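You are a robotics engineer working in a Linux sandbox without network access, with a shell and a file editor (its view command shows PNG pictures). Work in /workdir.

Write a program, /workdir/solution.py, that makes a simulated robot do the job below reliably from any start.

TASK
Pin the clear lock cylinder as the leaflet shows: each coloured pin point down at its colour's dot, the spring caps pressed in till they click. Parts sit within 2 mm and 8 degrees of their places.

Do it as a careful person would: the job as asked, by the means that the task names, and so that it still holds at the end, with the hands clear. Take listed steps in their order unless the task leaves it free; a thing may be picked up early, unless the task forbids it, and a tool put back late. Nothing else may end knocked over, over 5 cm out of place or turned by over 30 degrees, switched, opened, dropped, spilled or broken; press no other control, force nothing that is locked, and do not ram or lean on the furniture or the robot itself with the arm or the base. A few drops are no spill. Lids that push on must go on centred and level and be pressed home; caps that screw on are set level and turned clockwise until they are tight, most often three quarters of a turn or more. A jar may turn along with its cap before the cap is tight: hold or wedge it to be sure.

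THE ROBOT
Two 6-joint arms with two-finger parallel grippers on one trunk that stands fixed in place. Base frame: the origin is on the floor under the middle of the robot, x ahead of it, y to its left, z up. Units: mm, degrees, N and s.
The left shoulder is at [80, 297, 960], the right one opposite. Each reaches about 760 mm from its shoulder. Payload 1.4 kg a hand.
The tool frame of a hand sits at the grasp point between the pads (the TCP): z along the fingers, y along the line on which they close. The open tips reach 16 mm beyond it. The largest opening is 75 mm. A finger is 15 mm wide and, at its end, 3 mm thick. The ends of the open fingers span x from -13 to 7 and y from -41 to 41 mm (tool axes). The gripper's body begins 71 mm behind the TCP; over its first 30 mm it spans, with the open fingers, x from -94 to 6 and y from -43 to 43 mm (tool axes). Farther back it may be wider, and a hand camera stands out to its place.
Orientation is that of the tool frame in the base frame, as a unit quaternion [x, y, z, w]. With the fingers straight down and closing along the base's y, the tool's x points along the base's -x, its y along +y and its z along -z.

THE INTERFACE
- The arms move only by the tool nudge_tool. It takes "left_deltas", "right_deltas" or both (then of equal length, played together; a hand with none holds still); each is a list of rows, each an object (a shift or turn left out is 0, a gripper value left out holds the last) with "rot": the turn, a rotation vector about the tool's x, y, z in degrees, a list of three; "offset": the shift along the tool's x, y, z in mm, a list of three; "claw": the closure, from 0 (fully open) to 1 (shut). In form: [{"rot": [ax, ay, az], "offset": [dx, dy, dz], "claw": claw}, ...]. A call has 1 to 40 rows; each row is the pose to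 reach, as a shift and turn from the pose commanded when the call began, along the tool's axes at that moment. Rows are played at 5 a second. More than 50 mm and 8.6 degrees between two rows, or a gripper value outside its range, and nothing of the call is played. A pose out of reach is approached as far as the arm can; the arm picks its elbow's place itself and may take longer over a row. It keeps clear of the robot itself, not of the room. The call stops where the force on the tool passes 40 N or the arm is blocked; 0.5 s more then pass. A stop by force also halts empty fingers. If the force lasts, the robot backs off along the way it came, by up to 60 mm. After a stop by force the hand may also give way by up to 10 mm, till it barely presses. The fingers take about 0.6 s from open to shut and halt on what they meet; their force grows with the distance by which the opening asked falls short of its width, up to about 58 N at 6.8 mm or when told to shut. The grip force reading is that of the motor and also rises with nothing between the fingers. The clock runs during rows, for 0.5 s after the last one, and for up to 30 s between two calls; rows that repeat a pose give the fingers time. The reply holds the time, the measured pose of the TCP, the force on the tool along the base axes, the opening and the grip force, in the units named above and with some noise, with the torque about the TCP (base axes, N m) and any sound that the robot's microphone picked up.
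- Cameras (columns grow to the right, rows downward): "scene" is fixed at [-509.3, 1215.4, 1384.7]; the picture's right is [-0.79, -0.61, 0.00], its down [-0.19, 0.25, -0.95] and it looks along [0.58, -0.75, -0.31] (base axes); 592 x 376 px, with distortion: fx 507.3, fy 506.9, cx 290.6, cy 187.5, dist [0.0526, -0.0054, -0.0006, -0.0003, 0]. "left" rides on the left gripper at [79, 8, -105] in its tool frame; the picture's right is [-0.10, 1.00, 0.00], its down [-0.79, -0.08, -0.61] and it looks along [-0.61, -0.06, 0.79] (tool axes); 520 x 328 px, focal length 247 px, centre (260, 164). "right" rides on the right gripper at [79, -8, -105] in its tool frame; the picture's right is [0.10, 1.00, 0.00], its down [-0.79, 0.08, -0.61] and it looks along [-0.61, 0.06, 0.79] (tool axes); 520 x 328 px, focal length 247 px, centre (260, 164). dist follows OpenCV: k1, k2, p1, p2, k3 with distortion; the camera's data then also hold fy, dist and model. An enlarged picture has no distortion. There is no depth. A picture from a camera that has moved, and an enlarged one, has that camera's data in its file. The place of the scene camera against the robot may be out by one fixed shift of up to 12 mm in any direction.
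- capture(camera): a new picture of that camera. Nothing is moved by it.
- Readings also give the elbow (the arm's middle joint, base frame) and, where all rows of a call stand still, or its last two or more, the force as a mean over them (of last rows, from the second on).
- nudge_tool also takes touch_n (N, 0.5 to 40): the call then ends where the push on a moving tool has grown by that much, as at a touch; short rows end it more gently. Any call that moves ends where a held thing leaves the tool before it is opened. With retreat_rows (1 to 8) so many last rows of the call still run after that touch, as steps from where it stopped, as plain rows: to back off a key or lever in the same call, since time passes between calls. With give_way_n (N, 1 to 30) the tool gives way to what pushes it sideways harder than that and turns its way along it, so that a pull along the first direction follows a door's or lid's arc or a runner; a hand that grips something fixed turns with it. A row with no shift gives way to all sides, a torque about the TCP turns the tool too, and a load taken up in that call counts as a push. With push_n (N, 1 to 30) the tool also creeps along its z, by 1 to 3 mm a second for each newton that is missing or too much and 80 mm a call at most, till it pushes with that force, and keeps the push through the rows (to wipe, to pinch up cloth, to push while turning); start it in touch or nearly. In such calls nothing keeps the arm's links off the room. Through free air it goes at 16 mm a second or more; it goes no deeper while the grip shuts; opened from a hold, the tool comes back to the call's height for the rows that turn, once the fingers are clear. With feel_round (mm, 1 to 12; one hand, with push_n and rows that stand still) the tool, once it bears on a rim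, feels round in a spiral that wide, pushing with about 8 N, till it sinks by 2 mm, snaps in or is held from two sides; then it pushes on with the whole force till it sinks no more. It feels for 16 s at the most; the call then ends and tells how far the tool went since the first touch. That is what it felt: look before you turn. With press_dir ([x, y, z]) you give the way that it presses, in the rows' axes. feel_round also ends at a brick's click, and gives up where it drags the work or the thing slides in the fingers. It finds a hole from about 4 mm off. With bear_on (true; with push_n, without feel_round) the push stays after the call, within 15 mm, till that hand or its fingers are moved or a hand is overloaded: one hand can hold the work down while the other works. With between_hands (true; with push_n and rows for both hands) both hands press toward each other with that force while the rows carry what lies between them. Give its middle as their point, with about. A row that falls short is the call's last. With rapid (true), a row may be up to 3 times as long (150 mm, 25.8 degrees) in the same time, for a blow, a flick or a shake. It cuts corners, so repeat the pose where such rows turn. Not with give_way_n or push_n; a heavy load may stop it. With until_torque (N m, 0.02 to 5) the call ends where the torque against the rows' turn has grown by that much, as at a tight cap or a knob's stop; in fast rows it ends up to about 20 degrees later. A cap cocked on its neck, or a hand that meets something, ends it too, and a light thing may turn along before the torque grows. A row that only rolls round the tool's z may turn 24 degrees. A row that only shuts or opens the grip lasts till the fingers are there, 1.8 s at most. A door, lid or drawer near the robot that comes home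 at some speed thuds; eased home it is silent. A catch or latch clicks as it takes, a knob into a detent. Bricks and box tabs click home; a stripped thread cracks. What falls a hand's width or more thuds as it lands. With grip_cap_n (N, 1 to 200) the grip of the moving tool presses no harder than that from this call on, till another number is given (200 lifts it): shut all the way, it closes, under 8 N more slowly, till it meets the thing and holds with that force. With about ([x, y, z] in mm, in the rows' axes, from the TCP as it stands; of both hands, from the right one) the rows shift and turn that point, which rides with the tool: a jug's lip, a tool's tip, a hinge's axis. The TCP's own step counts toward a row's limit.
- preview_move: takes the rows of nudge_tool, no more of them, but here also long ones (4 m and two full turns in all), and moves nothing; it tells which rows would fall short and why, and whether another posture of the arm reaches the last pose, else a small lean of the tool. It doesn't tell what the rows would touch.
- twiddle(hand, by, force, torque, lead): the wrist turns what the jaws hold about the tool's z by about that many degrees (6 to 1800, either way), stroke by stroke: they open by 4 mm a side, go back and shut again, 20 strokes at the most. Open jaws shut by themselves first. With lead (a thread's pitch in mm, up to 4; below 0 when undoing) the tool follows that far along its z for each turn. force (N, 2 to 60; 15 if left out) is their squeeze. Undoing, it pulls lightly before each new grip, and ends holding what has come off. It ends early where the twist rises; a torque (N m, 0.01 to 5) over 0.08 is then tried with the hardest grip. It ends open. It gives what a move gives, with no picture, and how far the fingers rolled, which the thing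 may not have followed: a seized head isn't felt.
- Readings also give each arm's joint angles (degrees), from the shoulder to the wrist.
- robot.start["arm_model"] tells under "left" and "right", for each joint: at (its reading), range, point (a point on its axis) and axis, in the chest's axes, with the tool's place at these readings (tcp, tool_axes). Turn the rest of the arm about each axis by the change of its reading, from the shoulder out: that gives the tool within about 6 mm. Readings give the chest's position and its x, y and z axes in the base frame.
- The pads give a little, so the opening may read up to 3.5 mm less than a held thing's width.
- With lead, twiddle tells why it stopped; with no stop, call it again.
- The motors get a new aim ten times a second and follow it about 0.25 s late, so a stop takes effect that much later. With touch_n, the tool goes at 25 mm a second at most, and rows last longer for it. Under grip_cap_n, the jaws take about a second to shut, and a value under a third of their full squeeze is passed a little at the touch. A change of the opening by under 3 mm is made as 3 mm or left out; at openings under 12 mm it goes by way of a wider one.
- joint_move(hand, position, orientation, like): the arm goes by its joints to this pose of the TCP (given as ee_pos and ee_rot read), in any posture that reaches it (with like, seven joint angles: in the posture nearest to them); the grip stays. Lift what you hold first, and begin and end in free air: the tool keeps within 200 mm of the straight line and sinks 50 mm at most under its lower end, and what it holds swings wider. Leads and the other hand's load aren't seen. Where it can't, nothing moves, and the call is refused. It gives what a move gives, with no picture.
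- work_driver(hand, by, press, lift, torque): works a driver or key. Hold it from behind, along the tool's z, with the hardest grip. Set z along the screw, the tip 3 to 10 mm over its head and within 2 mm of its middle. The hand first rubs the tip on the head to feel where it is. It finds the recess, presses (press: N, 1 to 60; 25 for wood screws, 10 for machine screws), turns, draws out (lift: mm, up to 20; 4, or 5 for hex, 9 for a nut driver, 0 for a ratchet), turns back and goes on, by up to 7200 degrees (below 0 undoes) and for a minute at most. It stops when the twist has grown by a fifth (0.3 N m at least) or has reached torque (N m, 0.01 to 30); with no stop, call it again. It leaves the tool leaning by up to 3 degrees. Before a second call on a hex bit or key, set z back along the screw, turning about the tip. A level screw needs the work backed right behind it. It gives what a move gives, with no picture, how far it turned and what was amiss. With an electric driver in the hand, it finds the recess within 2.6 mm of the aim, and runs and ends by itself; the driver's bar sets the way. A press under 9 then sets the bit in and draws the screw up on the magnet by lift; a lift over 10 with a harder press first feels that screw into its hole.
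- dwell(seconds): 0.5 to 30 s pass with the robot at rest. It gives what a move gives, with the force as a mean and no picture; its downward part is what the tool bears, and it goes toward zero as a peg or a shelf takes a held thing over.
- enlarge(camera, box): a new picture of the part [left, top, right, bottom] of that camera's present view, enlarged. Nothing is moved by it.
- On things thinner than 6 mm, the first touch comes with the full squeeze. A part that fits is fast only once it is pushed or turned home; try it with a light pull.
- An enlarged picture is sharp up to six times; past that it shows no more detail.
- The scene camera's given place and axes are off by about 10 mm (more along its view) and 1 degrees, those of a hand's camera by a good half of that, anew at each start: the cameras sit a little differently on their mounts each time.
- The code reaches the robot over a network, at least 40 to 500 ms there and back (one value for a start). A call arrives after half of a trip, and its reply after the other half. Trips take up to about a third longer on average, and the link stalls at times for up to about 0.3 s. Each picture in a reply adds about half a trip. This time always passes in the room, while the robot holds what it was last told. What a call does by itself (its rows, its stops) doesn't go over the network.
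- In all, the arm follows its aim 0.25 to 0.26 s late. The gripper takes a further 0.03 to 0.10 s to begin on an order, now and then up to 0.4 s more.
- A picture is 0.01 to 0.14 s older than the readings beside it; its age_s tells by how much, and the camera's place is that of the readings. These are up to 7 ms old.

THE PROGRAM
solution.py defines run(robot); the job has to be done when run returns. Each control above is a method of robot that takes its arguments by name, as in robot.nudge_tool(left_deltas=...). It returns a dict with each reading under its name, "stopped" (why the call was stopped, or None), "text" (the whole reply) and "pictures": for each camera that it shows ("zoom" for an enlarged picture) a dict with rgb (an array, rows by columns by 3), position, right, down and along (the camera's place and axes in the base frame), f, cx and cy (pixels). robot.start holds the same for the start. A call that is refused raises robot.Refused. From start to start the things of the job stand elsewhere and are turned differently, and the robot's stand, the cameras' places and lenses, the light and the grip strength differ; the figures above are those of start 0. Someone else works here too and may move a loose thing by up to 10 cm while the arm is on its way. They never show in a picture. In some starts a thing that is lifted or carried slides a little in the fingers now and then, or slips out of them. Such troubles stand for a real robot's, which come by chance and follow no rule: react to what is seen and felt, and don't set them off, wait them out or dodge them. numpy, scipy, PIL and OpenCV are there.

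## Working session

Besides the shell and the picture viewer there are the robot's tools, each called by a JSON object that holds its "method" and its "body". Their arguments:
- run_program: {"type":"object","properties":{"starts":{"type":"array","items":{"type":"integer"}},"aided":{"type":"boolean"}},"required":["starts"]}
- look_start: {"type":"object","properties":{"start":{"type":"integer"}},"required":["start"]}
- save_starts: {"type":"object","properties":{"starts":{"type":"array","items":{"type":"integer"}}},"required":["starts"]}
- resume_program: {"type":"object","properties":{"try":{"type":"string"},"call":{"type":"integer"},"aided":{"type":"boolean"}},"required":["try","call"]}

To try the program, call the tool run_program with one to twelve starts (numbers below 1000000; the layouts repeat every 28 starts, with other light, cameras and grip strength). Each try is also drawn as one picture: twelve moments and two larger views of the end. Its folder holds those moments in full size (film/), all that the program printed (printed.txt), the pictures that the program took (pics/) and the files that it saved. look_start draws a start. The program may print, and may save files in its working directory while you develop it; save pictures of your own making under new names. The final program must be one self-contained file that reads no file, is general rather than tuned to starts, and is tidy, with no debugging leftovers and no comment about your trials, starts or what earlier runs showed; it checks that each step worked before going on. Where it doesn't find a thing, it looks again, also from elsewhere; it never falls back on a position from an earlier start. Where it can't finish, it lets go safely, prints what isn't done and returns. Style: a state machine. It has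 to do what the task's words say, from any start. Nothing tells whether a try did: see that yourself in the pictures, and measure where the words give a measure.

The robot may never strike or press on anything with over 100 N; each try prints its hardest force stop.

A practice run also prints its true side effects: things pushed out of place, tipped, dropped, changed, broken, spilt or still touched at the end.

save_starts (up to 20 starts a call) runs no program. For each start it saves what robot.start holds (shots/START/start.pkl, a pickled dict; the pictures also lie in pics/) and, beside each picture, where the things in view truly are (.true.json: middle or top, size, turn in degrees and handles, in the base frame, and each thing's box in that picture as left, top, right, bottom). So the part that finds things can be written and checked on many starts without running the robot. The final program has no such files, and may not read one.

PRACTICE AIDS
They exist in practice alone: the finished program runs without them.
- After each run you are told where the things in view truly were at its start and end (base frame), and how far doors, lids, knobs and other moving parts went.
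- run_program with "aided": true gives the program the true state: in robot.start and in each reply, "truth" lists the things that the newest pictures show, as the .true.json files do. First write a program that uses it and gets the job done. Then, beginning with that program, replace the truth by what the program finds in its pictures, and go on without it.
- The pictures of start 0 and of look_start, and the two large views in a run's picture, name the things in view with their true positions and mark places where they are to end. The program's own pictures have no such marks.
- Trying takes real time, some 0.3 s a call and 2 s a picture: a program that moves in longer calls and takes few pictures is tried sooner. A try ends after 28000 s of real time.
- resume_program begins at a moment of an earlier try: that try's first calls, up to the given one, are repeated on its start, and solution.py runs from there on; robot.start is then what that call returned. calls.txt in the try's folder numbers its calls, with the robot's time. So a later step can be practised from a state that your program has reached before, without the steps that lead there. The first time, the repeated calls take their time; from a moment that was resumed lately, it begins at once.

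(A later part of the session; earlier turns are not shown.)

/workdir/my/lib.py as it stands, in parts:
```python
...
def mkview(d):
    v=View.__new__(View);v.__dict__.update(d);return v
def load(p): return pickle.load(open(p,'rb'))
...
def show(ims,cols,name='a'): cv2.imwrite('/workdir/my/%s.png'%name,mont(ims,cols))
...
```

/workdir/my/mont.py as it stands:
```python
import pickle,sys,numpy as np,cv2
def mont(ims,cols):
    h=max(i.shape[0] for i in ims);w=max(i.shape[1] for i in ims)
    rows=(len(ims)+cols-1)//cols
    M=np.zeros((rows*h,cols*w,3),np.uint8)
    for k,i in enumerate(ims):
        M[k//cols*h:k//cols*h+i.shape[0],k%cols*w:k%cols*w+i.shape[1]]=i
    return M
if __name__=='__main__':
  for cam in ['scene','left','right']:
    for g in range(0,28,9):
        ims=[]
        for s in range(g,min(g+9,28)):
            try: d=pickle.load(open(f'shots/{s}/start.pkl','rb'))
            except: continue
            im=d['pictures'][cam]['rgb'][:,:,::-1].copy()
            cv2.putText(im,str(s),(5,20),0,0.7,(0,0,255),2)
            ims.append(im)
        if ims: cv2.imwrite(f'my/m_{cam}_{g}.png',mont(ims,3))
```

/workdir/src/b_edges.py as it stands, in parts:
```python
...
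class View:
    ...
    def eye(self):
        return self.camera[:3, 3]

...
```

```bash
cd /workdir && cat src/dev.py ex/cal.py ex/e2.py my/b.sh my/lib.py my/m.py
```

```text
# ---- development harness (not part of the final program)
import sys as _sys, pickle as _pk, time as _tm, os as _os, traceback as _tb
np.set_printoptions(precision=2,suppress=True,linewidth=220)
cv2.setNumThreads(1)
class Rec:
    def __init__(s,robot):
        s._r=robot;s.start=robot.start;s.Refused=robot.Refused;s.n=0;s.truth=robot.start.get('truth');s._f=open('log.pk','wb');s.t=0
        _pk.dump(('start',{},robot.start),s._f)
    def __getattr__(s,name):
        if name.startswith('_'): raise AttributeError(name)
        def f(**k):
            s.n+=1
            try: r=getattr(s._r,name)(**k)
            except s.Refused as e: print('#%d REFUSED'%s.n,name,e);raise
            s.truth=r.get('truth',s.truth);s.t=r.get('time',s.t)
            _pk.dump((name,k,{**r,'pictures':{}}),s._f)
            if r['stopped'] or 'short by' in r['text']: print('#%d STOP'%s.n,r['stopped'],[l for l in r['text'].split('\n') if 'short' in l])
            for l in r['text'].split('\n'):
                if 'sound' in l or 'heard' in l: print('#%d'%s.n,l)
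            return r
        return f
def dev(main):
    def run(robot):
        out=_sys.stdout;_sys.stdout=open('out.txt','w',buffering=1);t=_tm.time();global R;R=Rec(robot)
        try: main(R)
        except Exception: _tb.print_exc(file=_sys.stdout);print('CRASH',_tb.format_exc()[-300:],file=out)
        print('calls',R.n,'real %.0f cpu %.0f'%(_tm.time()-t,_tm.process_time()));R._f.close();_sys.stdout=out
    return run
def D(*a): print('#%d'%R.n,*[round(float(x),2) if isinstance(x,(float,np.floating)) else x for x in a])
def save(name,obj): _pk.dump(obj,open(name+'.pkl','wb'))
def vd(v): return dict(v.__dict__)
def _st(a): return {k:(vd(v) if k=='wide' else v) for k,v in a.__dict__.items() if k!='robot'}
def ckpt(name,arms,extra=None): save('ck_'+name,([_st(a) for a in arms],extra,R.n));D('CKPT',name)
def restore(path):
    st,extra,R.n=_pk.load(open(path,'rb'));arms=[]
    for d in st:
        a=Arm.__new__(Arm);a.__dict__.update(d);a.robot=R;w=View.__new__(View);w.__dict__.update(d['wide']);a.wide=w;arms.append(a)
    return arms,extra
def draw(name,views,parts):
    ims=[]
    for v in views:
        im=v.rgb[:,:,::-1].copy()
        for p in parts:
            P=apply(p.frame,p.edges(apply(inv(p.frame),v.eye))[:,0]);px=v.project(P)
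            for q in px[v.shows(px)]: cv2.circle(im,tuple(np.rint(q*16).astype(int).tolist()),10,(0,255,0),-1,cv2.LINE_AA,4)
        ims.append(im[::-1,::-1])
    cv2.imwrite('d_%03d_%s.jpg'%(R.n,name),np.hstack(ims))
def calib(robot,N=7):
    arms=[Arm(robot,'left'),Arm(robot,'right')]
    for a in arms: a.anchor();a.travel(a.home,gap=0)
    V=[];TR={}
    for a in arms:
        for az in ((-25,-40,-10) if a.side>0 else (heading(-arms[0].in_kit[:3,3]+(-90,620,0))-15,35,20)):
            a.travel(np.array([az,22,88,76,0,0.]))
            v=a.snap();v.camera=shifted(a.shoulder@forward(a.q)@a.mount,(0,0,-740))
            c=find_kit(v);D('kit',c is not None)
            if c is not None: break
        a.in_kit=shifted(a.shoulder,c[:3,3]-v.camera[:3,3]-(0,0,740))
        x,I,sh=fit_camera([v],c,np.diag([1,1,1,.2,.2,.2])**2);a.learn(c@twist(x),I);D(sh,a.in_kit[:3,3])
        rng=np.random.default_rng(0);n=0
        while n<N:
            aim=np.array([rng.uniform(-120,0),rng.uniform(100,260) if a.side>0 else rng.uniform(-120,60),11])
            Rr=attitude(rng.uniform(-100,100),rng.uniform(-25,25),rng.normal()*12);d=Rr@[-0.45,0,0.89];c=Rr@[79,0,-105]
            q=a.solve(pose(Rr,aim+d*(rng.uniform(175,210)+c[2]-11)/d[2]-c))
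            if joint_room(q)<2 or q[2]>135 or abs(q[4])>40 or np.abs(q-a.q).max()>25+20*n: continue
            n+=1;a.travel(q);b=a.tool();v=a.look();D(a.name,'match',a.match,'corr',(inv(b)@a.tool())[:3,3]);V.append(vd(v))
            for t in robot.truth or []: TR[t['name'],tuple(t['centre'])]=t
        e=a.errors[6:12];a.learn_fingers();D('fingers',a.match,a.errors[6:12]-e);a.look()
        a.travel(a.home,gap=0)
    return arms,list(TR.values())
def kit_truth(T):
    k=[t for t in T if 'giant' in t['name']][0]
    o=np.array([k['centre'][0]-82,k['centre'][1]+181,740])
    return o,[dict(t,at=np.array(t['centre'])-o) for t in T]
def truth_rods(T):
    rods=[]
    for t in T:
        if 'core' in t['name']: rods.append((t['at'],turn([0,0,t['yaw']])@EX,73,29))
        elif 'giant' in t['name']: rods+=[(t['at'],EY,100,10),(t['at']-73*EY,EX,3,27)]
        elif t['tilt']<10: rods.append((t['at'],EZ,t['size'][2]/2,t['size'][0]/2))
        else: rods.append((t['at'],EZ,9,max(t['size'])/2))
    return rods+[(np.array([x,y,40]),EZ,9,8) for x,y in RACK]
def roomf(a,other,rods,gap,extra=None):
    rods=rods+[(b[:3],EZ,.8*b[3],b[3]+10) for b in other.balls()]
    hb=hand_balls(gap) if extra is None else np.vstack([hand_balls(gap),extra])
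    return lambda path:clearance(np.array([np.vstack([carried(a.tool(q),hb),link_balls(a.root,q)]) for q in path]),rods)
def go(a,other,rods,T,gap=None):
    q=a.solve(T)
    if joint_room(q)<0: raise Trouble('reach %s'%q)
    a.travel(*a.route(q,roomf(a,other,rods,a.gap if gap is None else gap)),gap=gap)
def view_pose(a,rods,P,d,dist,gap=0):
    """tool pose whose camera sees P along about d"""
    rng=np.random.default_rng(0);C=[];d=unit(d)
    for i in range(6000):
        Rr=attitude(rng.uniform(-170,170),rng.uniform(-30,85),rng.normal()*25)
        w=Rr@a.lens[:3,:3]@unit([rng.uniform(-.7,.7),rng.uniform(-.5,-.22),1]);r=dist*rng.uniform(.9,1.5)
        if w@d>.7: C.append((angle(w,d)+r/dist*20,pose(Rr,P-w*r-Rr@a.lens[:3,3])))
    C.sort(key=lambda c:c[0]);T=np.array([c[1] for c in C]);q=a.solve(T);T=T[(joint_room(q)>4)&(np.abs(q[:,4])<65)][:300]
    T=T[clearance(carried(T,hand_balls(gap)),rods)>16]
    return T[0] if len(T) else None
def measure(a,o,part,hold,S,spans,about=None):
    a.look();part=Part(part.kind,a.tool()@hold)
    vs=[x.close_up(apply(part.frame,(0,0,z)),s) for x,z,s in spans]
    p,sh=part.fit(vs,np.diag(S)**2,about);d=inv(part.frame)@p.frame
    D('measure',p.kind,a.match,sh,'shift',d[:3,3],turn_of(d),'tip',p.tip,turn_of(p.frame[:3,:3]@(np.eye(3) if p.small else ALONG_BORE.T)));draw(p.kind,vs,[p])
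    return inv(a.tool())@p.frame
def st(a,hold,txt=''):
    f=a.tool()@hold;D(txt,'tip',f[:3,3],turn_of(f[:3,:3]@ALONG_BORE.T),'off',a.aim+a.droop-a.q,a.reply[a.name+'_ft_force'],a.gap)
@dev
def run(robot):
    arms,T=calib(robot);o,T=kit_truth(T);L,a=arms
    ckpt('cal',arms,T)
    small=truth_rods([t for t in T if 'core' not in t['name'] and 'giant' not in t['name']])
    core=Part('core',pose(ALONG_BORE,(-105,-131,40.2)));key=Part('key',pose(ALONG_BORE,(82,-82,44.8)))
    seat=pose(ALONG_BORE,(-5,104.8,59.6));rods=small+key.rods()
    pl=best_plan(a,core,Site([seat],-140*EY),rods);D(pl.cost,pl.grip.cost,a.solve(pl.pick),a.solve(pl.put),pl.pick[:3,2])
    go(a,L,rods+core.rods(),shifted(pl.pick,45*EZ),72);a.look()
    vs=[a.close_up(apply(core.frame,120*EZ),110)];core,sh=core.fit(vs,np.eye(6));D(sh,core.tip);draw('pre',vs,[core])
    G=core.frame@pl.grip.frame;a.glide(G,6);a.trim(G,within=(1,1,1.5));a.grip(0);hold=inv(a.tool())@core.frame;st(a,hold,'gripped')
    a.glide(shifted(G,45*EZ),6);st(a,hold,'lifted');D(a.q-a.solve(shifted(G,45*EZ)))
    a.droop=a.q-a.solve(shifted(G,45*EZ));a.glide(shifted(G,50*EZ),6);st(a,hold,'lifted')
    H=shifted(seat,-142*EY)
    a.glide(shifted(H,25*EZ)@inv(hold));a.glide(H@inv(hold));st(a,hold,'hover')
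    P=np.array([-5,-45,60.]);rr=rods+[(b[:3],EZ,b[3],b[3]+20) for b in a.balls()]
    L.travel(*L.route(viewpoint(L,P,220,lambda e:60*norm(unit(P-e)-unit([1,-.5,-.5])),rr),roomf(L,a,rods,0)));L.locate([L.snap(),L.close_up((-5,0,60),150)]);D(L.match,L.camera()[:3,3])
    for i in range(2):
        hold=measure(a,L,core,hold,[1,1,1,1.5,1,1.5],[(a,120,100),(L,30,90)],140*EZ)
        H=shifted(seat,-134*EY);a.trim(H@inv(hold),hold[:3,3],(.6,1.5,.6),.7);st(a,hold,'trimmed')
    ckpt('core',arms,(T,hold))
    for y in (-122,-100,-60,-20,0,15,40):
        a.glide(shifted(seat,y*EY)@inv(hold),5);st(a,hold,'in %d'%y)
    a.glide(a.tool(),5);st(a,hold,'relax')
    hold=measure(a,L,core,hold,[1,1,1,1.5,1,1.5],[(a,140,70),(L,130,90)],140*EZ);core=Part('core',a.tool()@hold)
    a.grip(70);a.glide(shifted(a.tool(),(0,-30,15)))
    hold=measure(a,L,core,inv(a.tool())@core.frame,[1,1,1,.3,.3,1.5],[(a,140,70),(L,130,90)],140*EZ);core=Part('core',a.tool()@hold)
    ckpt('key',arms,(T,core.frame))
#!/bin/bash
# b.sh ex/file.py ... : builds a development solution.py
cd /workdir
( for f in src/[a-h]_*.py src/dev.py "$@"; do cat $f; echo; echo; done ) > solution.py && python3 -m py_compile solution.py
import sys,os,pickle,glob,json,time
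sys.path.insert(0,'/workdir/my')
from mont import mont
for _f in sorted(glob.glob('/workdir/src/[a-h]_*.py')):
    exec(compile(open(_f).read(),_f,'exec'))
np.set_printoptions(precision=2,suppress=True,linewidth=220)
def mkview(d):
    v=View.__new__(View);v.__dict__.update(d);return v
def load(p): return pickle.load(open(p,'rb'))
def canvas(v,s=2): return cv2.resize(v.rgb[:,:,::-1].copy(),None,fx=s,fy=s,interpolation=cv2.INTER_CUBIC)
def dots(im,px,s=2,col=(0,255,0),r=1):
    for p in px:
        if np.abs(p).max()<1e4: cv2.circle(im,tuple(np.rint(((p+.5)*s-.5)*16).astype(int).tolist()),int(r*16),col,-1,cv2.LINE_AA,4)
def show(ims,cols,name='a'): cv2.imwrite('/workdir/my/%s.png'%name,mont(ims,cols))
def logs(d):
    f=open(d+'/log.pk','rb');o=[]
    while True:
        try:o.append(pickle.load(f))
        except Exception:return o
def ortho(views,o,u,w,ur,wr,s=4,step=10,gam=1):
    U,W=np.meshgrid(np.arange(ur[0],ur[1],1/s),np.arange(wr[1],wr[0],-1/s));P=np.array(o)+U[...,None]*u+W[...,None]*w
    im=np.zeros((*U.shape,3),np.uint8)
    for v in views:
        px=v.project(P);m=v.shows(px,0);im[m]=sample(v.rgb,px)[m][:,::-1]
    im=(255*(im/255.)**gam).astype(np.uint8)
    for a in range(-500,500,step):
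        for b in range(-500,500,step):
            if ur[0]<=a<ur[1] and wr[0]<b<=wr[1]: cv2.drawMarker(im,(int((a-ur[0])*s),int((wr[1]-b)*s)),(255,255,0),0,4)
        if ur[0]<=a<ur[1]: cv2.putText(im,str(a),(int((a-ur[0])*s)-8,10),0,.33,(255,100,0))
        if wr[0]<a<=wr[1]: cv2.putText(im,str(a),(0,int((wr[1]-a)*s)+3),0,.33,(255,100,0))
    return im
def overlay(v,parts,s=1,r=.7):
    im=canvas(v,s)
    for p in parts:
        rows=p.edges(apply(inv(p.frame),v.eye));P=apply(p.frame,rows[:,0]);P=P[~behind(P,v.eye,SCREENS)];dots(im,v.project(P),s,r=r)
    return im
def moves(d):
    Lg=logs(d);rb=type('R',(),dict(start=Lg[0][2]));A={n:Arm(rb,n) for n in('left','right')};out=dict(left=[],right=[])
    for i,(name,k,r) in enumerate(Lg):
        if name=='joint_move': a=A[k['hand']];a.aim=a.q;a.note(r)
        if name=='nudge_tool':
            for h,a in A.items():
                if h+'_deltas' in k:
                    aims=np.array([a.aim]+[inverse(forward(a.aim)@pose(turn(w['rot']),w['offset'])) for w in k[h+'_deltas']]);q0=a.q;a.aim=aims[-1];a.note(r)
                    out[h].append(dict(n=i,aims=aims,q0=q0,q=a.q,r=r))
    return out
import sys,cv2,glob
sys.path.insert(0,'/workdir/my')
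from mont import mont
# m.py out cols scale files...
out,cols,sc=sys.argv[1],int(sys.argv[2]),float(sys.argv[3])
ims=[]
for f in sys.argv[4:]:
    im=cv2.imread(f)
    if sc!=1: im=cv2.resize(im,None,fx=sc,fy=sc,interpolation=cv2.INTER_AREA if sc<1 else cv2.INTER_CUBIC)
    cv2.putText(im,f.split('/')[-1][:-4],(3,13),0,0.45,(0,0,255),1)
    ims.append(im)
cv2.imwrite('/workdir/my/'+out+'.png',mont(ims,cols))
```

View /workdir/start0/pics/000_scene.png

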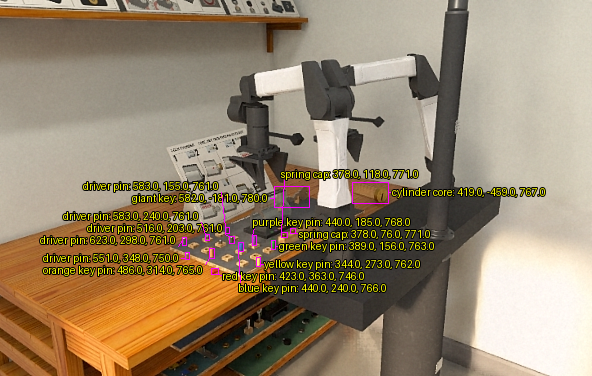

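```bash
cd /workdir && ls runs/ runs/013_start20 runs/013_start20/film && cat runs/013_start20/out.txt
```

```text
runs/:
002_start1
004_start3
005_start3
006_start3
007_start4
007_start9
008_start3
009_start3
010_start4
010_start9
011_start12
011_start14
011_start17
011_start21
012_start20
012_start3
013_start20
014_start20
014_start5
015_start20
016_start20

runs/013_start20:
calls.txt
ck_cal.pkl
ck_core.pkl
ck_key.pkl
d_051_pre.jpg
d_063_core.jpg
d_072_core.jpg
d_093_core.jpg
d_098_core.jpg
film
film.png
log.pk
out.txt
pics
printed.txt
solution.py

runs/013_start20/film:
00_0s.png
01_14s.png
02_28s.png
03_43s.png
04_60s.png
05_72s.png
06_95s.png
07_110s.png
08_127s.png
09_141s.png
10_161s.png
11_182s.png
#6 kit True
#6 0.86 [-540.05  397.63  224.61]
#8 left match 0.91 corr [0.26 1.14 2.2 ]
#10 left match 0.85 corr [0.84 2.68 1.09]
#12 left match 0.82 corr [-1.12 -1.36 -0.43]
#14 left match 0.9 corr [-0.16 -1.33 -1.03]
#16 left match 0.85 corr [-0.44 -0.33  0.01]
#18 left match 0.89 corr [ 0.55  0.12 -0.4 ]
#20 left match 0.81 corr [ 0.1  -0.13  0.21]
#24 fingers 0.89 [ 1.56  0.57 -1.01  0.1  -0.42  0.47]
#28 kit True
#28 0.9 [-540.63 -195.11  205.99]
#30 right match 0.9 corr [-1.02  4.97 -4.23]
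#32 right match 0.86 corr [-1.41 -3.28 -3.13]
#34 right match 0.83 corr [-1.57  1.16 -2.04]
#36 right match 0.83 corr [-0.59  0.37 -0.01]
#38 right match 0.85 corr [-0.88 -0.38 -1.9 ]
#40 right match 0.84 corr [1.48 0.11 0.37]
#42 right match 0.88 corr [-0.11  0.   -0.01]
#46 fingers 0.78 [ 1.44 -0.22  0.05  0.03 -0.46  0.42]
#48 CKPT cal
#48 17.85 4.15 [ -12.84   42.91   91.76   42.08   21.25 -105.86] [ 15.75  65.39  44.36  56.33  17.46 -75.73] [ 0.13  0.34 -0.93]
#51 0.83 [-105.47 -131.03   40.16]
#53 gripped tip [-105.47 -131.03   40.16] [-0.01 -0.04  0.01] off [ 0.1   0.72  0.08 -0.03 -0.32 -0.02] [-1.3, -0.7, 1.7] 55.1
#54 lifted tip [-113.3  -129.01   75.75] [ 0.45  2.2  -0.21] off [-0.2  -1.83 -1.59  0.76  0.67  0.42] [-1.6, 0.1, -4.7] 55.1
#54 [ 0.21  1.1   1.13 -0.21 -0.19 -0.14]
#55 lifted tip [-103.97 -134.69   93.02] [-0.1   0.97 -1.08] off [ 0.02 -1.18  0.33 -0.39  0.97  0.03] [-0.4, 0.4, -4.7] 55.1
#57 hover tip [ -5.6  -41.99  58.14] [-1.14  0.36 -0.23] off [ 0.41  0.89  0.9  -1.34  1.53 -0.21] [0.1, 0.0, -1.5] 55.1
#60 0.57 [-174.23   55.98  150.22]
#63 measure core 0.51 0.76 shift [ 2.26 -0.26  0.32] [-0.4  -1.04  0.27] tip [ -4.56 -41.17  56.34] [-1.42  0.32 -1.08]
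#69 trimmed tip [ -4.67 -32.19  58.42] [-1.25 -0.18 -0.17] off [ 0.39  0.35  0.33 -0.56  0.74  0.02] [-0.5, -0.5, -2.6] 55.1
#72 measure core 0.55 0.65 shift [0.33 0.45 0.25] [ 0.09 -0.12  0.1 ] tip [ -4.34 -32.69  58.9 ] [-1.17 -0.27 -0.33]
#78 trimmed tip [ -5.29 -31.24  58.49] [-1.06  0.19 -0.64] off [ 0.42  0.33  0.26 -0.54  1.39  0.3 ] [-0.4, 0.5, -3.4] 55.1
#78 CKPT core
#79 in -122 tip [  0.06 -24.43  60.55] [-1.04 -0.44 -0.79] off [ 0.67  0.79  0.37 -1.    1.63  0.2 ] [-3.6, -1.2, -1.1] 55.1
#80 in -100 tip [  0.3  -23.15  52.76] [-2.66  0.64 -2.42] off [ 2.27  0.77  0.88 -1.68  3.1   0.52] [-5.6, -5.1, -0.9] 55.1
#81 in -60 tip [  6.58 -24.    42.66] [-8.33  1.51 -5.63] off [ 4.56  1.11  0.21 -4.21  8.39  0.59] [-5.6, -11.1, -0.4] 55.1
#82 STOP None ['right hand out of reach, approached as far as the arm can: row 22 (row 22: the arm would meet the other arm; short by 4.0 mm and 0.0 degrees)']
#83 in -20 tip [  8.46 -23.39  36.04] [-12.86   2.49  -7.86] off [ 0.66  1.2   1.11 -0.62  0.74 -0.01] [5.2, -1.0, 1.6] 55.1
#84 STOP None ['right hand out of reach, approached as far as the arm can: row 20 (row 20: the arm would meet the other arm; short by 5.0 mm and 1.0 degrees)']
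#85 in 0 tip [  8.64 -24.26  33.44] [-14.71   3.49  -9.01] off [ 0.64  1.05  1.14 -0.54  0.66  0.05] [0.6, 0.0, -1.8] 55.1
#86 STOP None ['right hand out of reach, approached as far as the arm can: row 18 (row 18: the arm would meet the other arm; short by 4.0 mm and 0.0 degrees)']
#87 in 15 tip [  9.46 -24.75  32.35] [-16.21   3.9  -10.16] off [ 0.57  1.14  1.1  -0.54  0.67 -0.1 ] [5.9, -0.4, -1.2] 55.1
#88 STOP None ['right hand out of reach, approached as far as the arm can: row 16 (row 16: the arm would meet the other arm; short by 4.0 mm and 0.0 degrees)']
#89 in 40 tip [  9.48 -25.59  31.52] [-17.68   4.73 -11.63] off [ 0.6   1.09  1.13 -0.58  0.42 -0.08] [3.7, 0.6, -1.2] 55.1
#90 relax tip [  8.72 -26.97  31.62] [-17.8    4.95 -11.67] off [ 0.25  0.38  0.47 -0.68  0.31 -0.02] [-4.1, -0.6, -3.9] 55.1
#93 measure core 0.72 0.41 shift [-1.03  6.44 -1.1 ] [ 2.69  0.53 -0.71] tip [  8.75 -25.87  36.94] [-15.1    5.53 -11.5 ]
#98 measure core 0.68 0.26 shift [ 2.24 -0.32 -0.1 ] [ 0.05 -0.04 -0.18] tip [ 10.83 -24.7   37.17] [-14.97   5.56 -11.39]
#98 CKPT key
calls 98 real 174 cpu 3
```

```bash
cd /workdir && cat > my/t.py <<'E'
exec(open('/workdir/my/lib.py').read())
Z=load('/workdir/runs/012_start20/Z.pkl');print(type(Z),len(Z))
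vs=[mkview(d) for d in Z] if isinstance(Z[0],dict) else None
print([ (round(v.f),v.eye.round()) for v in vs])
show([v.rgb[::-1,::-1,::-1] for v in vs[:12]],3)
E
python3 my/t.py
```

```text
<class 'list'> 47Traceback (most recent call last):
  File "/workdir/my/t.py", line 4, in <module>
    print([ (round(v.f),v.eye.round()) for v in vs])
                                                ^^
TypeError: 'NoneType' object is not iterable
```

View /workdir/my/a.png

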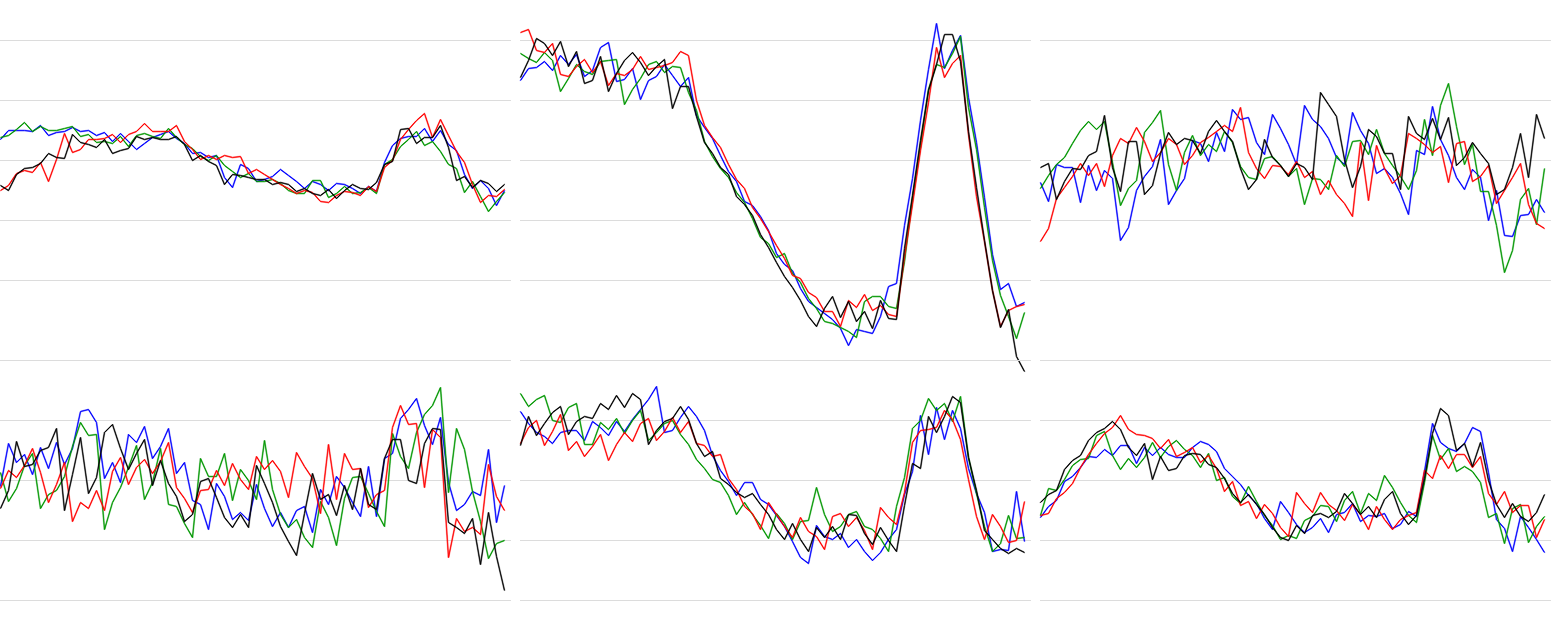

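View /workdir/runs/013_start20/film.png

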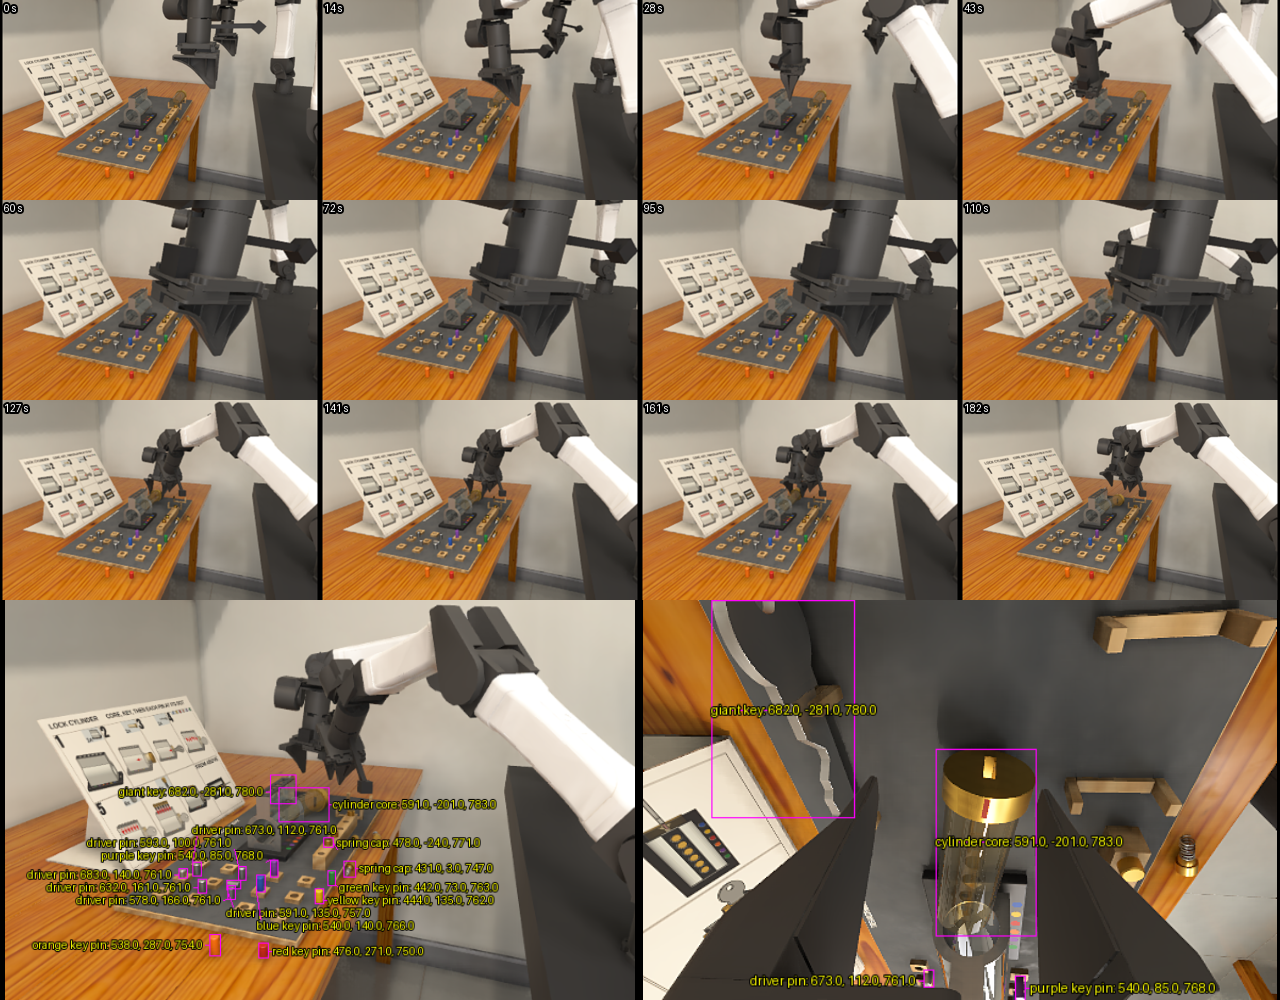

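```bash
cd /workdir && cat > my/t.py <<'E'
exec(open('/workdir/my/lib.py').read())
Z=load('/workdir/runs/012_start20/Z.pkl');print(type(Z[0]),[type(x) for x in Z[0]])
vs=[mkview([x for x in z if isinstance(x,dict) and 'rgb' in x][0]) for z in Z]
print([ (i,round(v.f),v.eye.round()) for i,v in enumerate(vs)])
show([cv2.resize(v.rgb[::-1,::-1,::-1],None,fx=.75,fy=.75,interpolation=cv2.INTER_AREA) for v in vs[1::2][:20]],4)
E
python3 my/t.py | cut -c1-600
```

```text
<class 'tuple'> [<class 'str'>, <class 'dict'>]
[(0, 247, array([-35., 244., 203.])), (1, 1094, array([-35., 244., 203.])), (2, 247, array([-155.,  234.,  146.])), (3, 1124, array([-155.,  234.,  146.])), (4, 247, array([ -7., 366., 157.])), (5, 1270, array([ -7., 366., 157.])), (6, 247, array([-189.,  103.,  200.])), (7, 1305, array([-189.,  103.,  200.])), (8, 247, array([-130.,  239.,  143.])), (9, 1309, array([-130.,  239.,  143.])), (10, 247, array([-104.,  106.,  171.])), (11, 1234, array([-104.,  106.,  171.])), (12, 247, array([-45.,  55., 272.])), (13, 1069, array([-45.,  55., 272.])), (14, 995, array([-45.,  55., 272.])), (15, 247
```

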